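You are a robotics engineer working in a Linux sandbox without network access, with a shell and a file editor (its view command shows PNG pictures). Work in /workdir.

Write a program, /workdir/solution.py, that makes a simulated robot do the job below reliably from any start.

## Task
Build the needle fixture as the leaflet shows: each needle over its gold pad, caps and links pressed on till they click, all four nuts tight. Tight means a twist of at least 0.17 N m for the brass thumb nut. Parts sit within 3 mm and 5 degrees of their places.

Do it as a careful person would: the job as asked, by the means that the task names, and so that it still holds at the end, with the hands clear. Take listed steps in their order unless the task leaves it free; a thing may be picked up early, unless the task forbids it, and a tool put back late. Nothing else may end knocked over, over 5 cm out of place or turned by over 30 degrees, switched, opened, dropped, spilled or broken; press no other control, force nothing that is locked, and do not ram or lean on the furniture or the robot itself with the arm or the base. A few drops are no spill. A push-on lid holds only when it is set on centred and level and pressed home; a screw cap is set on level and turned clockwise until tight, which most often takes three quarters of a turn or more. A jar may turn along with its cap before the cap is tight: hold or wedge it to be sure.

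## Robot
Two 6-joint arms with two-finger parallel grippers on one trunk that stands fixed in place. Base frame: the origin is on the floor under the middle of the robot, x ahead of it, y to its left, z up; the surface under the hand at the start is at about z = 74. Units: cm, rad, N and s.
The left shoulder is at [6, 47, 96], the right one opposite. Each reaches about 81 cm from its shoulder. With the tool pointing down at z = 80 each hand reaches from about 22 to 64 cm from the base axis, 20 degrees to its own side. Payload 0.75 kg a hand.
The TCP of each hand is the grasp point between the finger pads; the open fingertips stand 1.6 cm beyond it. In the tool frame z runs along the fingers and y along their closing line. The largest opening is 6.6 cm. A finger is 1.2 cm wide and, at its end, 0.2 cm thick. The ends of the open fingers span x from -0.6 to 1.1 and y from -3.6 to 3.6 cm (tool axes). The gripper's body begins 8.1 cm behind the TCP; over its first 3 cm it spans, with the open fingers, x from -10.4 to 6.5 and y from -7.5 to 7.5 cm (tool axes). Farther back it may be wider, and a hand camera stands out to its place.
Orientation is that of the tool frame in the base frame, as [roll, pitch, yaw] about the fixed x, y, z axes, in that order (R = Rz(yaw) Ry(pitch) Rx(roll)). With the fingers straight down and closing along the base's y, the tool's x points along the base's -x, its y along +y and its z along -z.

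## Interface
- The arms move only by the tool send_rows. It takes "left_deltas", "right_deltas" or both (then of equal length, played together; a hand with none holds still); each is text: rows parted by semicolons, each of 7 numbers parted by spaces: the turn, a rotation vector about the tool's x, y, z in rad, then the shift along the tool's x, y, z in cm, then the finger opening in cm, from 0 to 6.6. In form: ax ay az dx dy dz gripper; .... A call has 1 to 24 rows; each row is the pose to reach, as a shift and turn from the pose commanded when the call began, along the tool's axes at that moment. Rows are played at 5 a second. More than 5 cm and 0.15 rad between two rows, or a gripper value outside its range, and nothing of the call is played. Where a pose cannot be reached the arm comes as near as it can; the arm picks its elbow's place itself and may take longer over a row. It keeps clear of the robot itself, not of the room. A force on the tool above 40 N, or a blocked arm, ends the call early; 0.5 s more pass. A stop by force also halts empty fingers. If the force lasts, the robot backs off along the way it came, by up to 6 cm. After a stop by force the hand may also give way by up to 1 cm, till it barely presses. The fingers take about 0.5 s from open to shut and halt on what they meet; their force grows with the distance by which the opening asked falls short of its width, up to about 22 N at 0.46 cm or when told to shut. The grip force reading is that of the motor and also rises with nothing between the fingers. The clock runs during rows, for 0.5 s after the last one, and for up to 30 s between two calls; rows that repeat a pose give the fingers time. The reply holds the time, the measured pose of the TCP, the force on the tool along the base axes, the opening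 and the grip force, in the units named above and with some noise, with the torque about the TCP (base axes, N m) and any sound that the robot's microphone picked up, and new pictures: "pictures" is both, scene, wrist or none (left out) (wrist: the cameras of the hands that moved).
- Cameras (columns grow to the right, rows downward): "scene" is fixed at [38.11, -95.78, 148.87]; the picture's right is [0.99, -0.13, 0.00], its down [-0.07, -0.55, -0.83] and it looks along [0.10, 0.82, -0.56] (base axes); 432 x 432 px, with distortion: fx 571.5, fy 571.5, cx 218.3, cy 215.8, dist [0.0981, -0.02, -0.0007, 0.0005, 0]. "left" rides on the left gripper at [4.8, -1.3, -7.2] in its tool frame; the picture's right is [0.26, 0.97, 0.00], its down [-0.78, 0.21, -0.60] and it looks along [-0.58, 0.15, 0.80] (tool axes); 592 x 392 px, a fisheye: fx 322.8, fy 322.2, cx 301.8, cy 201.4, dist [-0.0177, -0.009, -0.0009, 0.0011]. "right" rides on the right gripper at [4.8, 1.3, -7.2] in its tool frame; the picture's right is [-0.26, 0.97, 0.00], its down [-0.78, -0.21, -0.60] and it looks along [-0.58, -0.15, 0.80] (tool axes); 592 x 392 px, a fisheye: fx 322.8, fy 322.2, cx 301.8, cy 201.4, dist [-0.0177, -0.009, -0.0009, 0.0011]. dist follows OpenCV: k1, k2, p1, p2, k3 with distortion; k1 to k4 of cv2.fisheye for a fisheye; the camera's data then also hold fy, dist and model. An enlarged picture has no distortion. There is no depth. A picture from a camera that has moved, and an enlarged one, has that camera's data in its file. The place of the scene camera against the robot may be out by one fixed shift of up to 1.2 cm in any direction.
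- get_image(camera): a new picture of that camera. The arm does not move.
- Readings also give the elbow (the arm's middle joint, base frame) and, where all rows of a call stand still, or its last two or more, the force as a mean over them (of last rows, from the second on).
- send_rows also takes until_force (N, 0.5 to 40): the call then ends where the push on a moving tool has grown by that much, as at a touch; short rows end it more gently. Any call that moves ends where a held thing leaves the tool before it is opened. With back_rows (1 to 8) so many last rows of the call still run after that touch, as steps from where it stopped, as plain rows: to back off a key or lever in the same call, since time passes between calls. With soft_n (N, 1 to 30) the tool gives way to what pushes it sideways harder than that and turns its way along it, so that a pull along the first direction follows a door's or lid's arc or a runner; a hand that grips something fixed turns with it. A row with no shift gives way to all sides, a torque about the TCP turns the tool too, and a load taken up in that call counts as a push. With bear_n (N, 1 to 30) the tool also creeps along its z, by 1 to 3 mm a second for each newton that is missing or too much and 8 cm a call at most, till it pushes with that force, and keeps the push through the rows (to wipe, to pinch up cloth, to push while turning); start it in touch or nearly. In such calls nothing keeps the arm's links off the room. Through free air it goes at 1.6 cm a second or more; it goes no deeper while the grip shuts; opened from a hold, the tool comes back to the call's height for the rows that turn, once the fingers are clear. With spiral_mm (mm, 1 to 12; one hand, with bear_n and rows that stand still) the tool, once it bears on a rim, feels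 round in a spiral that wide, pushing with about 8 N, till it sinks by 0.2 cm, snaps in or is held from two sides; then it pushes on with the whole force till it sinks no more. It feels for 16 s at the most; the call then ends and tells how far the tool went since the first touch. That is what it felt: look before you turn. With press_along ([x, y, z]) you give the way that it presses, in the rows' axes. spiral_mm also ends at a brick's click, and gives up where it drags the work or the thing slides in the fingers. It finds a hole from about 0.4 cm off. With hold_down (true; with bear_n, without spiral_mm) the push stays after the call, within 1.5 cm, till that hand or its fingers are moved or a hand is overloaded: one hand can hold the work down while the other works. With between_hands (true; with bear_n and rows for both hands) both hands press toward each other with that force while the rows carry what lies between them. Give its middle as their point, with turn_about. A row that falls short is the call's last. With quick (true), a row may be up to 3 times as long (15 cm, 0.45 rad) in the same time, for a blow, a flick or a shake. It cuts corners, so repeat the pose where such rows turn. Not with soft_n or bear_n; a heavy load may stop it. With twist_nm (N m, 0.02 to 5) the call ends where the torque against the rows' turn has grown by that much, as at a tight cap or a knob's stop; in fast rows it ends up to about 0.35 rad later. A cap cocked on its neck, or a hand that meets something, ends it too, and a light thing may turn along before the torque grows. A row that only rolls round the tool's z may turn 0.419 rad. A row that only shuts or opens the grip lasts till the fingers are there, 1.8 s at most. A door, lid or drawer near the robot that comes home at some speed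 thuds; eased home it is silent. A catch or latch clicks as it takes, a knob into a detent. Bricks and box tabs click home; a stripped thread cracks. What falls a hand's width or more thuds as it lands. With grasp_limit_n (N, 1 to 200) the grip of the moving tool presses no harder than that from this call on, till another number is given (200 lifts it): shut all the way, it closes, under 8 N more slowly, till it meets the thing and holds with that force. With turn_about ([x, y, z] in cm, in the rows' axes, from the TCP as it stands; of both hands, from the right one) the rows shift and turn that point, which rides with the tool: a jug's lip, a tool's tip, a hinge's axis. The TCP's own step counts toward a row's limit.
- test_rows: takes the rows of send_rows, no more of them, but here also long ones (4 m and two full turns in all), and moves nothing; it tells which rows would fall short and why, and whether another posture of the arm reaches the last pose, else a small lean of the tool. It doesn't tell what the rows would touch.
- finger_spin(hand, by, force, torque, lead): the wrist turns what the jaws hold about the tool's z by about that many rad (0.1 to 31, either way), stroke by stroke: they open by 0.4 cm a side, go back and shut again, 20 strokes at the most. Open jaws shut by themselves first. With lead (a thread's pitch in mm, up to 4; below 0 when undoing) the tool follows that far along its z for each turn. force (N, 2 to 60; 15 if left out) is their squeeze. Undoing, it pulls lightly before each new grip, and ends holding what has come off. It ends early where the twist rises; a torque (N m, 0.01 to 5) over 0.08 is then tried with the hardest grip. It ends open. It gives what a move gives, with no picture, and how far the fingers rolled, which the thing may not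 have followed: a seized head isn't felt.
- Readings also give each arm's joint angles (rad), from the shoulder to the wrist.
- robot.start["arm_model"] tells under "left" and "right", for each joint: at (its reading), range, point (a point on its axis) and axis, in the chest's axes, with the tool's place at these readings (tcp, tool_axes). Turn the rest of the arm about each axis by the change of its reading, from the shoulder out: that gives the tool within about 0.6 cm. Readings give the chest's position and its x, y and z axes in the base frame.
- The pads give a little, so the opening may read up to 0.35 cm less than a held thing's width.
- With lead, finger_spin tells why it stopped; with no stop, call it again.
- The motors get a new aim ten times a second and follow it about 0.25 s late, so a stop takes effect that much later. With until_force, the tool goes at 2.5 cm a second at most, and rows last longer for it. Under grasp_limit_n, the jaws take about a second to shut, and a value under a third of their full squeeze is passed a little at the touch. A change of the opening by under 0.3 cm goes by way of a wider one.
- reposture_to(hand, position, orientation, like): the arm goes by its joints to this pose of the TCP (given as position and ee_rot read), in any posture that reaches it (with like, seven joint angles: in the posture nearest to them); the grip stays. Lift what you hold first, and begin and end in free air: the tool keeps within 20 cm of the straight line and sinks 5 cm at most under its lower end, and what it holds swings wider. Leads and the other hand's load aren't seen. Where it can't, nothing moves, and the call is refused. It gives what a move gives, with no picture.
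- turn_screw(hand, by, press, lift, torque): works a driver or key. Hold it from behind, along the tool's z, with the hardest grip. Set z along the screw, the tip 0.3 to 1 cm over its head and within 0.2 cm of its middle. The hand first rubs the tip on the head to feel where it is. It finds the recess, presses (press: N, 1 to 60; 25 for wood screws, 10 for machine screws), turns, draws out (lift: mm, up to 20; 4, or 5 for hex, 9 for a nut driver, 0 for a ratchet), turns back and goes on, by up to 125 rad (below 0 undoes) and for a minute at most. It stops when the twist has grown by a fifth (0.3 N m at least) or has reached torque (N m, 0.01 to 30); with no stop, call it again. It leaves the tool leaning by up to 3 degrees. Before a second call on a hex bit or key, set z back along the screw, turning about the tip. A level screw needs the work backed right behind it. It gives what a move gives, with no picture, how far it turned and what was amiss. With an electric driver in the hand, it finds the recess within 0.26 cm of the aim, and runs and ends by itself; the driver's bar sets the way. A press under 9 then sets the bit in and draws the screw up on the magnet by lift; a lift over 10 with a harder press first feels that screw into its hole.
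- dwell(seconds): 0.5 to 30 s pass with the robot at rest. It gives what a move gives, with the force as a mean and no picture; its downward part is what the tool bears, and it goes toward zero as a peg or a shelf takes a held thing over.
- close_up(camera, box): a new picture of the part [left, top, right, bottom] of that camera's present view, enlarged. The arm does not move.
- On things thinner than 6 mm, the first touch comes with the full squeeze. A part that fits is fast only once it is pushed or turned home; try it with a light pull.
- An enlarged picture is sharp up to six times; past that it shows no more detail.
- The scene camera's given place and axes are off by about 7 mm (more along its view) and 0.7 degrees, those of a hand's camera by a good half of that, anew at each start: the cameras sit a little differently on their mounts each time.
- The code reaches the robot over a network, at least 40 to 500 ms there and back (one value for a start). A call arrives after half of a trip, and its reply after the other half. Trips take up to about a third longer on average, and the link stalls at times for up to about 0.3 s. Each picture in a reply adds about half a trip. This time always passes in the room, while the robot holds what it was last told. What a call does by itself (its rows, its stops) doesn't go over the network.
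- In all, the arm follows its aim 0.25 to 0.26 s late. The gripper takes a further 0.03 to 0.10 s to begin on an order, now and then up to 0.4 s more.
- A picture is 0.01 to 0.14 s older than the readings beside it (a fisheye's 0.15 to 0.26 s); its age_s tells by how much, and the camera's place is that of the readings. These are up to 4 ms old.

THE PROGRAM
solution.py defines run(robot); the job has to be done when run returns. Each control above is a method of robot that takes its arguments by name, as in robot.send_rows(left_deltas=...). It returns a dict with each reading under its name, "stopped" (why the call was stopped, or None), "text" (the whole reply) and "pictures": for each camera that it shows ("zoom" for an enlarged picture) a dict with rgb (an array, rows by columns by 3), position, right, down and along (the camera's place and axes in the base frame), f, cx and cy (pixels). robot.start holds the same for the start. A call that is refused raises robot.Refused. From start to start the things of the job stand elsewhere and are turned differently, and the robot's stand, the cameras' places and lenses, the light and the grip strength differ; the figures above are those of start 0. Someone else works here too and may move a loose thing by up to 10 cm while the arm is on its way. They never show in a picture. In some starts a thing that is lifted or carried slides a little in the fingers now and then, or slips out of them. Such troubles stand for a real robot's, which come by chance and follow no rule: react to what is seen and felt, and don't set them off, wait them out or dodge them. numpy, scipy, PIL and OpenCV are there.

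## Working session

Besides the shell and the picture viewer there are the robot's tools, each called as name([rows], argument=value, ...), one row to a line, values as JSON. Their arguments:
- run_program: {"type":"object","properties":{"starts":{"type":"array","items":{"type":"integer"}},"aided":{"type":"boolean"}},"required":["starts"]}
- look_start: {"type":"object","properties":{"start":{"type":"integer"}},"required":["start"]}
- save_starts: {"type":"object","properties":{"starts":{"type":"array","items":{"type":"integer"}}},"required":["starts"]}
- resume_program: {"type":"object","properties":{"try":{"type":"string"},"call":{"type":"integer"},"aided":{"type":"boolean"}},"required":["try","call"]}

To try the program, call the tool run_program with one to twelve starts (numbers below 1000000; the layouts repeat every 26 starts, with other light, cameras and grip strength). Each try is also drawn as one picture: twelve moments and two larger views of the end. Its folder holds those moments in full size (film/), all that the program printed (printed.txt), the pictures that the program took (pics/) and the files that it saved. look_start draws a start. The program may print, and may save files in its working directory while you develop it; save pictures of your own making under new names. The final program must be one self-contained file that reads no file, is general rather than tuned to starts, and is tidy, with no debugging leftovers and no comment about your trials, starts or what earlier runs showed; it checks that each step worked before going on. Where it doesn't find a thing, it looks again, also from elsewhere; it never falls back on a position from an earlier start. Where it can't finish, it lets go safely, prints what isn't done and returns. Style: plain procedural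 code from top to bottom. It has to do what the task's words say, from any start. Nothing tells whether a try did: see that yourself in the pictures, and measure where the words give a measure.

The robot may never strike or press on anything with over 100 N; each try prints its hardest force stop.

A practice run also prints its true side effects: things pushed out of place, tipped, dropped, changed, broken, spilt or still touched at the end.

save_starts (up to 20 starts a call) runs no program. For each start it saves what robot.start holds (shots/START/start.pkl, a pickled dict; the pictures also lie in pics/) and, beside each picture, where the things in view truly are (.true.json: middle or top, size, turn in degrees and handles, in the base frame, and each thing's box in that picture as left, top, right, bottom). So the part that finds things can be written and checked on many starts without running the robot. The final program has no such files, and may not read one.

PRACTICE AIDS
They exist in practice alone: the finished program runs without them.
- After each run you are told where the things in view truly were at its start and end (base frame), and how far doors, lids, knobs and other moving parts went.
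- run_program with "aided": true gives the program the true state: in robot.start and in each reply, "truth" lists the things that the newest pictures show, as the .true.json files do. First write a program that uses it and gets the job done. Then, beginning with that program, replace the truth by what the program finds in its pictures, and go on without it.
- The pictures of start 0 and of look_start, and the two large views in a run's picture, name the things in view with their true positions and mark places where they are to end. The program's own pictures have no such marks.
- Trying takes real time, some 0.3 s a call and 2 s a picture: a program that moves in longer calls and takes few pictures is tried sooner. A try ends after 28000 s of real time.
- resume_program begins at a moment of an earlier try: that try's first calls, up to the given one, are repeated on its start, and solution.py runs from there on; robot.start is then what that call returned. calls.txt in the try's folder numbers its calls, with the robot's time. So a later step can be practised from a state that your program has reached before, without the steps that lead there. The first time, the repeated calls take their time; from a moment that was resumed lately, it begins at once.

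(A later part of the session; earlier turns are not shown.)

```bash
cd /workdir; cat src/80_drag* src/90_run* src/57_stock* 
```

```text
# ---------------------------------------------------------------- bringing the base into reach

def upright_reach(arm, toward):
    """How far from its shoulder the arm can turn a nut."""
    heading, radii = heading_to(arm, toward), np.arange(45, 65, 0.1)
    tips = np.tile(hand_frame((0, 0, PLATE_TOP + 4.3), heading), (len(radii), 1, 1))
    tips[:, :2, 3] = arm["points"][1, :2] + radii[:, None] * [np.cos(heading), np.sin(heading)]
    return radii[margin_of(arm, rough_joints(arm, tips)) > 0.06].max()


def out_of_reach(bench, plate):
    """By how much the worst of the base's places lies beyond the better arm's reach."""
    places = apply(plate, [(*at, 0) for at in STUDS + PINS + SOCKETS])[:, :2]
    return np.min([np.linalg.norm(places - arm["points"][1, :2], axis=1) - arm["reach"] for arm in bench["arms"]], axis=0).max()


def fits_from_afar(bench):
    """Whether the next part is one of the two wide ones, and a leaning hand can lay it on the base as that stands."""
    step = STEPS[len(bench["fitted"])]
    return step[0] in ("nest", "board") and any(fitting_costs(bench, arm, step, bench["plate"]).min() < 7 for arm in bench["arms"])


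def dragged(plate, handle, shift):
    """The base's frame once a point of it is drawn on by a small shift; the rest trails behind."""
    at = apply(plate, handle)
    lever = (at - plate[:3, 3]) / np.linalg.norm(handle)
    return frame(at + shift, rot_z(np.cross(lever, shift)[2] / 18)) @ frame(-at) @ plate


def swept_by(plates):
    swept = np.zeros(MAP_SIZE, np.uint8)
    for plate in plates:
        cv2.fillConvexPoly(swept, np.transpose(cells_of(plate_corners(plate))[::-1]).astype(np.int32), 1)
    return swept > 0


def handle_costs(bench, arm, handle, plates, layers):
    grips = grips_for("socket")
    tips = np.array([flat_frame(*apply(plate, handle)) @ grips["frame"] for plate in (plates[0], plates[-1])])
    costs = hand_costs(arm, tips[0], grips, layers) + grips["cost"]
    return np.where(margin_of(arm, rough_joints(arm, tips[1])) > 0.1, costs, np.inf)


def plan_drag(bench):
    """The best straight pull on a corner socket: its cost, the arm, the socket and the base's frames on the way."""
    room = cv2.distanceTransform(bench["free"].astype(np.uint8), cv2.DIST_L2, 5) * CELL
    footprints = [heights(shapes_of([part])) > 0 for part in bench["parts"]]
    layers = obstacles(on_base(bench, bench["plate"]), bench["clutter"])
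    ways = [(np.inf, None, None, None)]
    for arm, angle in product(bench["arms"], np.radians(np.arange(-10, 100, 4))):
        handle, plates = np.array([*SOCKETS[0 if arm["sign"] > 0 else -1], 0]), [bench["plate"]]
        while len(plates) < 36 and out_of_reach(bench, plates[-1]) > -0.7:
            plates.append(dragged(plates[-1], handle, np.array([-np.cos(angle), arm["sign"] * np.sin(angle), 0])))
        if len(plates) < 36:
            fresh = swept_by(plates) & ~swept_by(plates[:1])
            near = widened(fresh, 1.0) > 0
            cost = (0.15 * len(plates) + sum((near & footprint).any() for footprint in footprints)
                    + 4 * max(0.0, 1.5 - room[fresh].min()) + 2 * CELL ** 2 * (room[fresh] == 0).sum())
            ways.append((cost + handle_costs(bench, arm, handle, plates, layers).min(), arm, handle, plates))
    return min(ways, key=lambda way: way[0])


def find_base(robot, bench, arm, guess):
    """Finds the base anew, near guess first."""
    TAG[0] = "base"  #D
    call_on(robot, bench, arm)
    if not any(locate_base(robot, bench, arm, guess + shift) for shift in ([0, 0, 0], [0, -15, 0], [0, 15, 0])):
        raise LookupError("the base is not to be found")
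    bench.update({"planned plate": bench["plate"], "base lost": False})


def bring_base(robot, bench):
    """Clears one part out of the base's way or, once the way is clear, draws the base into reach."""
    cost, arm, handle, plates = plan_drag(bench)
    if arm is None:
        raise LookupError("the base can't be brought into reach")
    bench["planned plate"], bench["reserved"] = plates[-1], widened(swept_by(plates), 1.0) > 0
    in_way = [part for part in bench["parts"] if (bench["reserved"] & (heights(shapes_of([part])) > 0)).any()]
    note("drag plan %.1f" % cost, arm["side"], len(plates), plates[-1][:2, 3].round(1), "%.0f" % np.degrees(yaw_of(plates[-1])), [part["kind"] for part in in_way])  #D
    if in_way:
        relay(robot, bench, max(in_way, key=lambda part: radius_of(SHAPES[part["kind"]])))
        return
    TAG[0] = "drag"  #D
    costs = handle_costs(bench, arm, handle, plates, obstacles(on_base(bench, plates[0]) + shapes_of(bench["parts"]), bench["clutter"]))
    grip, start = grips_for("socket")[costs.argmin()], apply(plates[0], handle)
    call_on(robot, bench, arm)
    move_over(robot, arm, vantage(arm, flat_frame(*start) @ grip["frame"], 8.0, 0.0), OPEN)
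    _, seen = sight_base(robot, bench, arm, apply(plates[0], handle * [0.6, 0.7, 0]))
    if np.linalg.norm(apply(seen, handle) - start) > 1.5:
        return
    if not close_on(robot, arm, flat_frame(*apply(seen, handle)) @ grip["frame"], grip):
        raise RuntimeError("the fingers didn't get hold of the base")
    gripped, pull = true_tip(arm), apply(plates[-1], handle) - start
    bench["base lost"] = True
    try:
        for lag in (0.0, 1.0):
            glide(robot, arm, shifted(gripped, pull + lag * miss_of(arm, shifted(gripped, pull)) * [1, 1, 0]), 0.7)
            note("  dragged", miss_of(arm, shifted(gripped, pull)).round(2), st(arm))  #D
        glide(robot, arm, true_tip(arm))
    finally:
        bench["plate"] = shifted(plates[-1], -miss_of(arm, shifted(gripped, pull)) * [1, 1, 0])
        bench["reserved"] = np.zeros(MAP_SIZE, bool)
        let_go(robot, arm, grip["opening"])
    find_base(robot, bench, arm, bench["plate"][:3, 3])
    calibrate(robot, bench, arm, True, 3)
    note("base at", bench["plate"][:2, 3].round(1), "%.0f" % np.degrees(yaw_of(bench["plate"])), "out %.1f" % out_of_reach(bench, bench["plate"]))  #D


# ---------------------------------------------------------------- the job

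def get_ready(robot, bench):
    """Measures the fingers and the arms, finds the base and takes stock of the parts."""
    arms = bench["arms"]
    measured = [measure_fingers(arm, start_view(robot, arm)) for arm in arms]
    plate = find_plate([start_view(robot, arm) for arm in arms])
    for arm in arms:
        take_command(robot, arm, joints_for(arm, home_of(arm)))
    ahead = np.array([50.0, 0.0, PLATE_TOP]) if plate is None else plate[:3, 3]
    for arm, done in zip(arms, measured):
        for turn in (0.0, 0.4, -0.4):
            if not done and view_from(robot, call_on(robot, bench, arm), ahead + [-8, 16 * arm["sign"], 0], 22, 0.4, 0, turn):
                done = measure_fingers(arm, look(robot, arm))
                note("fingers again", done)  #D
    find_base(robot, bench, arms[0], ahead)
    for arm in arms:
        views = calibrate(robot, bench, call_on(robot, bench, arm), arm is arms[0], 7)
        note("calibrated", arm["side"], len(views), bench["plate"][:2, 3].round(1))  #D
        if len(views) < 3:
            raise LookupError("the %s camera doesn't make out the base" % arm["side"])
        arm["table"] = table_colour(views, bench["plate"])
    bench["first plate"] = bench["plate"].copy()
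    survey(robot, bench, apply(bench["plate"], np.c_[SURVEY, np.zeros(len(SURVEY))]), SHAPES)
    note("stock", *["%s:%.2f" % (part["kind"].replace(" ", "_"), part["merit"]) for part in bench["parts"]])  #D
    for kind in SHAPES:
        if lacking(bench, kind):
            search(robot, bench, kind)
    snapshot(bench)  #D


def build(robot, bench):
    """Goes through the leaflet, trying again after each mishap as long as there is progress."""
    idle = 0
    while len(bench["fitted"]) < len(STEPS) and idle < (20 if len(bench["fitted"]) > 2 else 40):
        done = len(bench["fitted"])
        checkpoint(bench)  #D
        try:
            free_hands(robot, bench)
            if bench["base lost"]:
                find_base(robot, bench, nearest_arm(bench, bench["plate"][:3, 3]), bench["plate"][:3, 3])
            elif bench["placed"]:
                secure(robot, bench)
            elif out_of_reach(bench, bench["plate"]) > (0.6 if done > 2 else 0.0) and not fits_from_afar(bench):
                bring_base(robot, bench)
            else:
                fit_next(robot, bench)
        except (RuntimeError, robot.Refused) as trouble:
            print("Trying again:", trouble)
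            note("TROUBLE", trouble)  #D
        idle = 0 if len(bench["fitted"]) > done else idle + 1


def stand_clear(robot, bench):
    """Lets go of whatever is held and takes both hands away."""
    for _ in range(3):
        try:
            free_hands(robot, bench)
            send_home(robot, bench["arms"])
            return
        except (RuntimeError, robot.Refused) as trouble:
            print("Trying again:", trouble)


def run(robot):
    cv2.setNumThreads(1)
    bench = {
        "arms": [new_arm(robot, side) for side in ("right", "left")],
        "parts": [], "fitted": [], "last seen": {}, "placed": None, "refits": 0,
        "free": np.zeros(MAP_SIZE, bool), "reserved": np.zeros(MAP_SIZE, bool),
        "solid": np.ones((len(LEVELS), MAP_SIZE[0] // 2, MAP_SIZE[1] // 2), bool),
    }
    BENCH.append(bench)  #D
    for arm in bench["arms"]:
        take_reply(arm, robot.start)
    try:
        get_ready(robot, bench)
        build(robot, bench)
    except (LookupError, RuntimeError, robot.Refused) as trouble:
        print("Stopped:", trouble)
        note("STOPPED", traceback.format_exc())  #D
    stand_clear(robot, bench)
    left = [kind for kind, _, _ in STEPS[len(bench["fitted"]):]]
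    print("Not fitted: " + ", ".join(left) if left else "The fixture is built.")


# ---------------------------------------------------------------- the loose parts

def place_of(part):
    return apply(part["pose"], middle_of(SHAPES[part["kind"]]))


def box_round(centre, radius):
    return np.asarray(centre) + radius * np.r_[np.eye(3), -np.eye(3)]


def look_at(robot, arm, part, extra):
    return look(robot, arm, box_round(place_of(part), radius_of(SHAPES[part["kind"]]) + extra))


def over_plate(plate, points, extra=0.0):
    return (np.abs(apply(inv(plate), points)[..., :2]) < PLATE_HALF + extra).all(axis=-1)


def others_than(bench, part):
    return [other for other in bench["parts"] if other is not part]


def lacking(bench, kind):
    return sum(part["kind"] == kind for part in bench["parts"] + bench["fitted"]) < SHAPES[kind]["count"]


def taken(bench, kind, pose):
    """Whether a known part fills the room of one at pose."""
    core = apply(pose, core_of(SHAPES[kind]))
    known = on_base(bench, bench["plate"])[1:] + shapes_of(bench["parts"])
    return any((cKDTree(apply(T, body_of(shape))).query(core)[0] < 0.4).mean() > 0.4 for shape, T in known)


def views_of(views, centre, radius):
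    """The views that show most of a ball, the nearest to straight above it first."""
    def fault(view):
        way = view["frame"][:3, 3] - centre
        return 3 * (1 - shown(view, project(view, box_round(centre, radius))).mean()) - way[2] / np.linalg.norm(way)
    return [view for view in sorted(views, key=fault) if fault(view) < 0.2]


def hemmed_in(bench, kind, pose):
    """The doubt about a part with no bare table round it; only the needle arms have a rack to lie on."""
    if "arm" in kind:
        return 0.0
    around = circle(0, 0, 0, radius_of(SHAPES[kind]) + 1.0)[:, :3] + apply(pose, middle_of(SHAPES[kind]))
    return 0.6 * max(0.0, 0.45 - (bench["free"][cells_of(around)] | over_plate(bench["plate"], around)).mean())


def examine(bench, views, kind, guess, rolls):
    """A part fitted to the views near guess, with its merit."""
    if "arm" in kind:
        pose = make_out_arm(views, kind, guess, rolls)
        return {"kind": kind, "pose": pose, "merit": merit_of(views, kind, pose) - 0.08 * (len(views) == 1)}
    depth = 0.8 if over_plate(bench["plate"], apply(guess, middle_of(SHAPES[kind]))) else 0.05
    groups = [views] if depth > 0.5 else [[view] for view in views]
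    poses = [make_out(group, kind, [guess], 0.3, depth, depth / 10) for group in groups]
    merits = [merit_of(group, kind, pose) for group, pose in zip(groups, poses)]
    pose = poses[np.argmax(merits)]
    return {"kind": kind, "pose": pose, "merit": 0.7 * max(merits) + 0.3 * min(merits) - hemmed_in(bench, kind, pose)}


def inspect(robot, bench, part):
    """The part as two close views show it."""
    arm, views = call_on(robot, bench, nearest_arm(bench, place_of(part))), []
    for lean, roll in ((0.0, 0.3), (0.35, -0.35), (0.2, 0.0)):
        if len(views) < 2 and view_from(robot, arm, place_of(part), 23, 0.3, lean, 0.0, roll):
            views.append(look_at(robot, arm, part, 2.0))
    return examine(bench, views, part["kind"], part["pose"], 4) if views else part


def candidates(bench, views, kind, rest, anywhere):
    """The best places for a part that rests so, each fitted to its view and to one more."""
    shape, finds, tried = SHAPES[kind], [], []
    spots = [(score - hemmed_in(bench, kind, pose), pose, view) for view in views
             for score, pose in spot(view, shape, rest, view["target"], 11)]
    for score, pose, view in sorted(spots, key=lambda item: -item[0]):
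        centre = apply(pose, middle_of(shape))
        if score < 0.4 or len(tried) >= shape["count"] + 4 or sum(f["merit"] > SURE + 0.1 for f in finds) >= shape["count"]:
            break
        if (all(np.linalg.norm((centre - other)[:2]) > 0.3 * radius_of(shape) + 0.7 for other in tried)
                and (anywhere or not over_plate(bench["plate"], centre, -1.0)) and not taken(bench, kind, pose)):
            tried.append(centre)
            second = views_of([other for other in views if other is not view], centre, 0.8 * radius_of(shape))[:1]
            finds.append(examine(bench, [view] + second, kind, pose, 1 if lean_of(pose) < 1 else 2))
    return finds


def take_stock(robot, bench, views, kind, anywhere):
    """Adds the parts of a kind that the views show, trying the likeliest rest first and looking closer when in doubt."""
    finds, looks = [], 0
    for rest in SHAPES[kind]["rests"] + [None]:
        if rest and lacking(bench, kind):
            finds = sorted(finds + candidates(bench, views, kind, rest, anywhere), key=lambda find: -find["merit"])
        while finds and finds[0]["merit"] > (LIKELY if rest else 0.38) and lacking(bench, kind) and looks < 6:
            find = finds.pop(0)
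            before = find  #D
            if not taken(bench, kind, find["pose"]) and (find["merit"] < SURE or "arm" in kind):
                find, looks = inspect(robot, bench, find), looks + 1
                note("inspect %s %.2f -> %.2f" % (kind, before["merit"], find["merit"]), place_of(find).round(1), "lean %.0f" % np.degrees(lean_of(find["pose"])))  #D
            if find["merit"] > LIKELY + 0.05 and not taken(bench, kind, find["pose"]):
                bench["parts"].append(find)


def survey(robot, bench, targets, kinds, turn=0.0, anywhere=False):
    """Looks down on each target, maps the table there and looks for what is lacking of these kinds."""
    TAG[0] = "survey"  #D
    views = []
    for target in targets:
        arm = call_on(robot, bench, nearest_arm(bench, target))
        view = look_down(robot, arm, target, turn)
        if view is not None:
            note_table(bench, view, arm["table"])
            views.append(view)
    TAG[0] = "inspect"  #D
    for kind in kinds:
        take_stock(robot, bench, views, kind, anywhere)
    note_clutter(bench)


def search(robot, bench, kind):
    """Looks for a lacking part where it was last seen, then round that place, then all over the table."""
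    everywhere = apply(bench["first plate"], np.c_[SURVEY, np.zeros(len(SURVEY))])
    rounds = [(everywhere, 0.4), (everywhere + [4, -5, 0], -0.4)]
    if kind in bench["last seen"]:
        last = bench["last seen"][kind]
        rounds = [(last + [[0, -4, 0], [0, 4, 0]], 0.0), (last + [[8, 8, 0], [8, -8, 0], [-8, -8, 0], [-8, 8, 0]], 0.5)] + rounds
    known = len(bench["parts"])
    for targets, turn in rounds:
        if len(bench["parts"]) == known:
            note("search", kind, len(targets))  #D
            survey(robot, bench, targets, [kind], turn, True)
    return len(bench["parts"]) > known


def lose(bench, part):
    """Strikes off a part that isn't where it was thought to be."""
    bench["parts"] = others_than(bench, part)
    bench["last seen"][part["kind"]] = place_of(part)


def lying_on(bench, part):
    """A part that lies on this one, or None."""
    mine = heights(shapes_of([part]))
    for other in others_than(bench, part):
        if "arm" in other["kind"] and place_of(other)[2] > place_of(part)[2]:
            if ((heights(shapes_of([other])) > 0) & (mine > 0)).sum() > 3:
                return other
    return None
```

```bash
cd /workdir; cat src/60_plan* src/45_start* src/55_map*
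```

```text
# ---------------------------------------------------------------- choosing grips and places

@cache
def grips_for(kind):
    """All the ways to hold a kind of part, in its axes; swivel is an axis about which the pads leave it free."""
    grips = []
    for touch, (across, past), (wide, high), turns, most, rolls, cost in GRIPS[kind.split()[-1]]:
        leans = np.arange(-int(most / 0.15), int(most / 0.15) + 1) * 0.15
        for turn, lean, roll, spare in product(turns, leans, rolls, (1.6, 0.8)):
            T = frame(touch, rot([roll, 0, 0])) @ hand_frame((0, 0, 0), turn, lean) @ frame((across, 0, past))
            width, askew = wide * abs(np.cos(roll)) + high * abs(np.sin(roll)), abs(np.sin(2 * roll))
            extra = 0.8 * (spare < 1) + 1.5 * askew + 5 * (abs(lean) > 0.46 and cost < 5)
            swivel = (askew > 0.1, 0, "arm" in kind and not high)
            grips.append((T, touch, swivel, width, min(OPEN, width + spare), cost + extra))
    return np.array(grips, dtype=[("frame", float, (4, 4)), ("touch", float, 3), ("swivel", float, 3),
                                  ("width", float), ("opening", float), ("cost", float)])


def fingertip_corners(tips, width):
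    corners = np.array([[x, side, 0, 1.0] for x in (-0.5, 0.5) for side in (-1, 1)]) * np.ones((len(tips), 1, 1))
    corners[..., 1] *= width[:, None] / 2 + 0.18
    return (corners @ tips.transpose(0, 2, 1))[..., :3]


def off_table(tips, width):
    """The fingertips' frames raised to clear the table, and by how much."""
    lift = np.maximum(0, TABLE + 0.12 - fingertip_corners(tips, width)[..., 2].min(axis=1))
    tips = tips.copy()
    tips[:, 2, 3] += lift
    return tips, lift


@cache
def hand_points():
    """Points on the hand, and how each moves along y with the width held and with the opening."""
    low, high = np.array(FINGER_HULLS[0]).reshape(2, 4, 3)
    high = high[[0, 2, 1, 3]]
    finger = np.concatenate([low + t * (high - low) for t in (0, 0.15, 0.3, 0.5, 0.75, 1)])
    outer = np.tile([0, 0, 0.5, 0.5], 6)
    still = np.zeros(len(HAND_BODY))
    return (np.r_[finger, finger * [1, -1, 1], HAND_BODY], np.r_[0.5 - outer, outer - 0.5, still], np.r_[outer, -outer, still])


def hand_costs(arm, tips, grips, layers):
    """How awkward each of some fingertip frames is: leaning, near the joints' stops or near things; inf if it won't do."""
    shape = tips.shape[:-2]
    tips, grips = tips.reshape(-1, 4, 4), np.broadcast_to(grips, shape).ravel()
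    costs = np.full(len(tips), np.inf)
    rows = np.nonzero(tips[:, 2, 2] < -0.6)[0]
    margin = margin_of(arm, rough_joints(arm, tips[rows]))
    rows, margin = rows[margin > 0.03], margin[margin > 0.03]
    points, by_width, by_opening = hand_points()
    for first in range(0, len(rows), 2000):
        some, slack = rows[first:first + 2000], margin[first:first + 2000]
        local = np.tile(points, (len(some), 1, 1))
        local[..., 1] += grips["width"][some, None] * by_width + grips["opening"][some, None] * by_opening
        world = local @ tips[some, :3, :3].transpose(0, 2, 1) + tips[some, None, :3, 3]
        depth = (layers[cells_of(world)] - (world[..., 2:] - TABLE)).clip(0)
        near = depth.max(axis=1).clip(0, 0.5)[:, 1:3] @ [4, 1.2] + 3 * np.tanh(depth[..., 3].sum(axis=1) / 12)
        cost = near + 5 * (1 + tips[some, 2, 2]) + 6 * np.maximum(0, 0.2 - slack)
        costs[some] = np.where(depth[..., 0].max(axis=1) > 0.1, np.inf, cost)
    return costs.reshape(shape)


def clutter_near(bench, point):
    """The clutter's heights; what a part at point lies on or beside can't be high."""
    near = np.linalg.norm(map_points(0)[..., :2] - point[:2], axis=2) < 3.5
    return np.where(near, bench["clutter"].clip(0, 2.0), bench["clutter"])


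def room_for(bench, part):
    things = on_base(bench, bench["plate"]) + shapes_of(others_than(bench, part))
    return obstacles(things, clutter_near(bench, place_of(part)))


def pick_costs(arm, part, layers):
    """The cost of taking a part with each of its grips."""
    grips = grips_for(part["kind"])
    tips, lift = off_table(part["pose"] @ grips["frame"], grips["width"])
    costs = hand_costs(arm, tips, grips, layers) + grips["cost"] + np.where(lift < 0.45, 3 * lift, np.inf)
    for tip in part.get("failed", []):
        costs += 4 * np.exp(-(np.abs(tips - tip)[:, :3] ** 2).sum(axis=(1, 2)))
    return costs


def turns_of(kind):
    period = SHAPES[kind]["period"] or np.pi / 12
    return np.array([frame(R=rot_z(turn)) for turn in np.arange(0, 2 * np.pi - 1e-3, period)])


def site_costs(bench, arm, step, grips, plate):
    """The cost of fitting a part, held with each of the grips, at each of the turns at which it fits."""
    kind, goal, _ = step
    tips = (plate @ flat_frame(*goal) @ turns_of(kind))[:, None] @ grips["frame"]
    costs = hand_costs(arm, tips, grips, obstacles(on_base(bench, plate), bench["clutter"])) + 8 * (1 + tips[..., 2, 2])
    roll = -arm["sign"] * rough_joints(arm, tips)[..., 5]
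    return costs + (3 * np.maximum(0, roll + 0.3) if kind == "nut" else 0.1 * np.abs(roll))


def fitting_costs(bench, arm, step, plate):
    """The same for all the grips of a part, at the best turn."""
    grips = grips_for(step[0])
    costs = np.full(len(grips), np.inf)
    costs[grips["cost"] < 5] = site_costs(bench, arm, step, grips[grips["cost"] < 5], plate).min(axis=0)
    return costs


def direct_way(bench, part, step):
    """The cost, the arm and the grip with which a part is best taken and fitted in one go."""
    layers, ways = room_for(bench, part), []
    for arm in bench["arms"]:
        costs = pick_costs(arm, part, layers) + fitting_costs(bench, arm, step, bench["plate"])
        ways.append((costs.min(), arm, grips_for(part["kind"])[costs.argmin()]))
    return min(ways, key=lambda way: way[0])


def free_places(bench, arm, part, rest):
    """Random poses in which a part could be set down, and how cramped each is."""
    shape = SHAPES[part["kind"]]
    used = heights(on_base(bench, bench["plate"]) + shapes_of(others_than(bench, part))) > 0
    room = cv2.distanceTransform((bench["free"] & ~used & ~bench["reserved"]).astype(np.uint8), cv2.DIST_L2, 5) * CELL
    reach = np.linalg.norm(map_points(0)[..., :2] - arm["points"][1, :2], axis=2)
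    spots = map_points(0)[(room > 1.0) & (reach < 70) & (map_points(0)[..., 0] < bench["first plate"][0, 3] + 9)]
    if not len(spots):
        return np.zeros((0, 4, 4)), np.zeros(0)
    poses = np.tile(np.eye(4), (8000, 1, 1))
    poses[:, :3, 3] = RANDOM.choice(spots, len(poses))
    poses[:, :3, :3] = Rotation.from_rotvec(RANDOM.uniform(-np.pi, np.pi, (len(poses), 1)) * [0, 0, 1]).as_matrix()
    poses = poses @ resting(shape, rest)
    body = body_of(shape, 1.2)
    gaps = room[cells_of(body @ poses[:, :3, :3].transpose(0, 2, 1) + poses[:, None, :3, 3])].min(axis=1)
    chosen = np.nonzero(gaps > 0.7)[0][:700]
    return poses[chosen], 1.5 * np.maximum(0, 2.0 - gaps[chosen])


def fewer(costs, count):
    """The indices of some of the cheapest of the finite costs, chosen with a little chance."""
    order = np.argsort(costs + RANDOM.uniform(0, 2.5, len(costs)))[:count]
    return order[np.isfinite(costs[order])]


def onward_costs(bench, step, poses, layers, upright):
    """The cost of going on from each pose: of fitting the part from there, or else of standing it up."""
    grips = grips_for(step[0])
    site = apply(bench["planned plate"], step[1][:3])
    worker = nearest_arm(bench, site)
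    costs = 25 + 0.5 * np.abs(np.linalg.norm(poses[:, :2, 3] - worker["points"][1, :2], axis=1) - 45)
    for arm in bench["arms"]:
        after = fitting_costs(bench, arm, step, bench["planned plate"]) if upright else np.where(
            grips["frame"][:, 2, 2] < -0.65, 8.0, np.inf)
        down = np.min(poses[:1, 2, :3] @ grips["frame"][:, :3, 2].T, axis=0) < -0.6
        some = fewer(np.where(down, after + grips["cost"], np.inf), 50)
        if len(some):
            tips, lift = off_table((poses[:, None] @ grips["frame"][some]).reshape(-1, 4, 4), np.tile(grips["width"][some], len(poses)))
            then = hand_costs(arm, tips.reshape(len(poses), -1, 4, 4), grips[some], layers) + (after + grips["cost"])[some]
            costs = np.minimum(costs, (then + np.where(lift < 0.45, 3 * lift, np.inf).reshape(then.shape)).min(axis=1))
    return costs


def best_put(bench, arm, part, grips, costs):
    """The cost, the grip and the pose with which a part is best set down on its way to the base."""
    step = next(step for step in STEPS[len(bench["fitted"]):] if step[0] == part["kind"])
    layers = obstacles(on_base(bench, bench["plate"]) + shapes_of(others_than(bench, part)), bench["clutter"])
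    upright = SHAPES[part["kind"]]["rests"][0]
    rests = [(upright, 0)] + [((roll, upright[1], 0), 1.0) for roll in (-0.3, 0.3) if "arm" in part["kind"]]
    rests += [((roll, 0, 0), 40.0) for roll in (-QUARTER, QUARTER)]
    best = (np.inf, None, None)
    for rest, extra in rests:
        down = resting(SHAPES[part["kind"]], rest)[2, :3] @ grips["frame"][:, :3, 2].T < -0.6
        some = fewer(np.where(down, costs, np.inf), 20)
        if not len(some) or costs[some].min() + extra > best[0] - 3:
            continue
        poses, cramped = free_places(bench, arm, part, rest)
        totals = hand_costs(arm, poses[:, None] @ grips["frame"][some], grips[some], layers) + costs[some] + cramped[:, None]
        able = np.isfinite(totals).any(axis=1)
        if able.any():
            poses, totals = poses[able], totals[able]
            far = np.linalg.norm(poses[:, :2, 3] - place_of(part)[:2], axis=1)
            totals += (onward_costs(bench, step, poses, layers, extra < 20) + extra + 0.02 * far)[:, None]
            i, j = np.unravel_index(totals.argmin(), totals.shape)
            best = min(best, (totals[i, j], grips[some[j]], poses[i]), key=lambda way: way[0])
    return best


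def relay_way(bench, part):
    """The cost, the arm and the grip with which a part is best taken to a better place."""
    layers, ways = room_for(bench, part), []
    for arm in bench["arms"]:
        cost, grip, _ = best_put(bench, arm, part, grips_for(part["kind"]), pick_costs(arm, part, layers))
        ways.append((cost, arm, grip))
    return min(ways, key=lambda way: way[0])


# ---------------------------------------------------------------- getting about

def heading_to(arm, point):
    offset = np.asarray(point)[:2] - arm["points"][1, :2]
    return np.arctan2(offset[1], offset[0])


def reach_to(arm, point):
    return np.linalg.norm(np.asarray(point)[:2] - arm["points"][1, :2])


def viewpoint(arm, target, distance, ahead, lean=0.0, turn=0.0, roll=0.0):
    """The fingertips' frame from which the camera sees target so far off, at an angle ahead of the fingers."""
    hand = hand_frame((0, 0, 0), heading_to(arm, target) + turn, lean) @ frame(R=rot([roll, 0, 0]))
    camera = inv(arm["tip"])[:3, 3]
    way = np.array([-np.sin(ahead), -camera[1] / 10, np.cos(ahead)])
    return shifted(hand, target - hand[:3, :3] @ (camera + distance * way))


def straight_path(arm, q, tip):
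    """Joint angles along the straight line from where q puts the fingertips to the frame tip."""
    start, path = true_tip(arm, q), []
    step = frame_step(inv(start) @ tip)
    count = int(max(np.linalg.norm(step[:3]) / 2.5, np.linalg.norm(step[3:]) / 0.2)) + 1
    for t in np.linspace(0, 1, count + 1)[1:]:
        q = joints_for(arm, blend(start, tip, t), q)
        if margin_of(arm, q) < -0.25:
            raise RuntimeError("out of the %s arm's reach" % arm["side"])
        path.append(q)
    return path


def glide(robot, arm, tip, stride=2.5, grip=None):
    follow(robot, arm, straight_path(arm, arm["q"], tip), stride, grip)


def lifted(tip):
    return raised(tip, max(0.0, CARRY - tip[2, 3]))


def move_over(robot, arm, tip, grip=None):
    """Goes up, across and down to tip."""
    path = straight_path(arm, arm["q"], lifted(true_tip(arm)))
    if arm["adrift"]:
        follow(robot, arm, path)
        take_command(robot, arm, arm["q"])
        path = [arm["q"]]
    ends = [path[-1], joints_for(arm, lifted(tip))]
    if ends[1] is None:
        raise RuntimeError("out of the %s arm's reach" % arm["side"])
    for t in np.linspace(0, 1, int(np.abs(ends[1] - ends[0]).max() / 0.5) + 2)[1:-1]:
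        q = ends[0] + t * (ends[1] - ends[0])
        higher = joints_for(arm, lifted(true_tip(arm, q)), q)
        path.append(higher if margin_of(arm, higher) > 0 else q)
    follow(robot, arm, path + [ends[1]] + straight_path(arm, ends[1], tip), 4.0, grip)


def home_of(arm):
    place = np.array([28, 38 * arm["sign"], 98])
    return hand_frame(place, heading_to(arm, place))


def send_home(robot, arms):
    for arm in arms:
        if np.linalg.norm((true_tip(arm) - home_of(arm))[:3, 3]) > 5:
            move_over(robot, arm, home_of(arm))
            arm["adrift"] = True


def call_on(robot, bench, arm):
    """Gets the other arm out of this one's way."""
    send_home(robot, [other for other in bench["arms"] if other is not arm])
    return arm


def nearest_arm(bench, point):
    return min(bench["arms"], key=lambda arm: reach_to(arm, point))


def view_from(robot, arm, target, distance, ahead, lean=0.0, turn=0.0, roll=0.0):
    """Takes the camera to a viewpoint, leaning further if it is out of reach."""
    for more in np.radians([0, 8, 16, 24, 32, 40, 48]):
        tip = viewpoint(arm, target, distance, ahead, lean + more, turn, roll)
        tip = lifted(tip)
        if margin_of(arm, joints_for(arm, tip)) > 0.02:
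            move_over(robot, arm, tip, OPEN)
            return True
    return False


# ---------------------------------------------------------------- finding the base, and each arm's errors

def start_view(robot, arm):
    picture = robot.start["pictures"][arm["side"]]
    return new_view(picture, arm, picture_frame(picture))


def add_sight(bench, arm, view, rough=False):
    sight = sight_plate(view, bench["plate"], rough)
    if sight is not None:
        arm["sights"].append(dict(sight, plate=bench["plate"]))
    return sight


def locate_base(robot, bench, arm, guess):
    """Finds the base near guess by its colour and then by its dots."""
    for distance, lean, turn in ((36, 0.0, 0.0), (32, 0.3, -0.4), (40, 0.2, 0.4)):
        if not view_from(robot, arm, guess, distance, 0.55, lean, turn):
            continue
        plate = find_plate([look(robot, arm)])
        if plate is None:
            continue
        guess = plate[:3, 3]
        view = look(robot, arm, plate_corners(plate))
        for turn in np.radians([0, 15, -15, 180, 90, -90]):
            sight = sight_plate(view, plate @ frame(R=rot_z(turn)), rough=True)
            if sight is not None:
                seen = view["frame"] @ inv(sight["frame"])
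                bench["plate"] = flat_frame(seen[0, 3], seen[1, 3], PLATE_TOP, yaw_of(seen))
                arm["sights"].append(dict(sight, plate=bench["plate"]))
                refit(bench, arm, True)
                return True
    return False


def calibrate(robot, bench, arm, move_plate, count):
    """Looks at the base from several sides and fits the arm's errors to what is seen; gives the views that counted."""
    views = []
    for pose in CALIBRATION_VIEWS:
        if len(views) < count and view_from(robot, arm, bench["plate"][:3, 3], *pose):
            view = look(robot, arm, plate_corners(bench["plate"], -1.0))
            if add_sight(bench, arm, view, rough=len(arm["sights"]) < 3) or add_sight(bench, arm, view, rough=True):
                views.append(view)
                refit(bench, arm, move_plate)
    return views


def look_down(robot, arm, target, turn=0.0):
    """A wide picture of the table round target, or None if the arm can't get over it."""
    if not view_from(robot, arm, np.r_[target[:2], TABLE], 34, 0.33, 0.0, turn):
        return None
    camera = inv(arm["tip"])[:3, 3]
    return dict(look(robot, arm, apply(true_tip(arm), [camera + [-0.4, -0.13, 1]]), least=140), target=target)


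# ---------------------------------------------------------------- a map of the table

def map_points(z, step=1):
    x, y = np.mgrid[0:MAP_SIZE[0]:step, 0:MAP_SIZE[1]:step] * CELL + MAP_LOW[:, None, None]
    return np.dstack([x, y, np.full(x.shape, z)])


def cells_of(points):
    cells = np.clip(np.round((points[..., :2] - MAP_LOW) / CELL).astype(int), 0, np.subtract(MAP_SIZE, 1))
    return cells[..., 0], cells[..., 1]


def widened(layer, distance):
    size = 2 * int(round(distance / CELL)) + 1
    return cv2.dilate(layer.astype(np.float32), cv2.getStructuringElement(cv2.MORPH_ELLIPSE, (size, size)))


def table_colour(views, plate):
    """The table's colour for one camera, taken from round the base."""
    corners = plate_corners(plate, 3.0, TABLE - PLATE_TOP)
    ring = np.concatenate([line(a, b, 0.5)[:, :3] for a, b in zip(corners, np.roll(corners, 1, axis=0))])
    colours = []
    for view in views:
        pixels = project(view, ring)
        colours.append(sample(view["rgb"], pixels[None])[0][shown(view, pixels)])
    colours = np.log(np.concatenate(colours) + 10.0)
    grey = np.ptp(colours, axis=1) < 0.2
    colours = colours[grey] if grey.sum() > 20 else colours
    return np.median(colours[colours[:, 1] >= np.percentile(colours[:, 1], 40)], axis=0)


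def bare_table(view, colour):
    """The pixels that show the table: wide, smooth stretches of its colour."""
    level = np.log(softened(view, 0.7 + view["f"] / 900) + 10) - colour
    slope = np.hypot(cv2.Sobel(level, -1, 1, 0), cv2.Sobel(level, -1, 0, 1)).max(axis=2) / 8 * view["f"] / 34
    bare = (np.ptp(level, axis=2) < 0.1) & (np.abs(level[..., 1] + 0.05) < 0.42) & (slope < 0.35) & (view["clear"] > 0.015)
    _, labels, stats, _ = cv2.connectedComponentsWithStats(bare.astype(np.uint8), connectivity=4)
    return (bare & (stats[labels, cv2.CC_STAT_AREA] > (0.2 * view["f"]) ** 2)).astype(np.uint8)


def note_table(bench, view, colour):
    """Strikes from the map whatever the view looks through on its way to the bare table."""
    bare = bare_table(view, colour)
    points = map_points(TABLE)
    bench["free"] |= sample(bare, project(view, points.reshape(-1, 3)).reshape(MAP_SIZE + (2,))) > 0
    for level, z in zip(bench["solid"], LEVELS):
        points = map_points(TABLE + z, 2)[level]
        if len(points):
            pixels = np.clip(project(view, points), 0, np.subtract(bare.shape[::-1], 1)).astype(int)
            level[level] = bare[pixels[:, 1], pixels[:, 0]] == 0


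def heights(things):
    """How high some shapes, each at its pose, stand over each cell of the table."""
    layer = np.zeros(MAP_SIZE, np.float32)
    for shape, pose in things:
        points = apply(pose, body_of(shape, 0.18))
        np.maximum.at(layer, cells_of(points), np.maximum(points[:, 2] - TABLE, 0.05))
    return layer


def shapes_of(parts):
    return [(SHAPES[part["kind"]], part["pose"]) for part in parts]


def on_base(bench, plate):
    """The base and what is fitted to it, were it at plate."""
    return [(BASE, plate)] + [(SHAPES[part["kind"]], plate @ part["goal"]) for part in bench["fitted"]]


def note_clutter(bench):
    """Notes where things that are no part of the job stand, and how high they may be."""
    bench["free"] |= widened(heights(on_base(bench, bench["plate"]) + shapes_of(bench["parts"])) > 0, 1.2) > 0
    _, labels, stats, _ = cv2.connectedComponentsWithStats((~bench["free"]).astype(np.uint8))
    bench["free"] |= stats[labels, cv2.CC_STAT_AREA] < 1.5 / CELL ** 2
    top = cv2.resize(np.cumprod(bench["solid"], axis=0).sum(axis=0).astype(np.float32), MAP_SIZE[::-1])
    top[:np.argmax(bench["free"].sum(axis=1) > 30 / CELL) + int(1.5 / CELL)] = 0
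    bench["clutter"] = top * ~bench["free"]


def obstacles(things, clutter):
    """Height maps of what the hand must not touch, should keep off, had better keep off, and might touch."""
    layer = heights(things)
    layer[:int((OWN_STAND - MAP_LOW[0]) / CELL)] = 10
    layers = np.dstack([layer, widened(layer, 0.5), widened(layer, 1.2), clutter])
    return np.where(layers > 0, layers, [-0.4, -1, -1, -1]).astype(np.float32)
```

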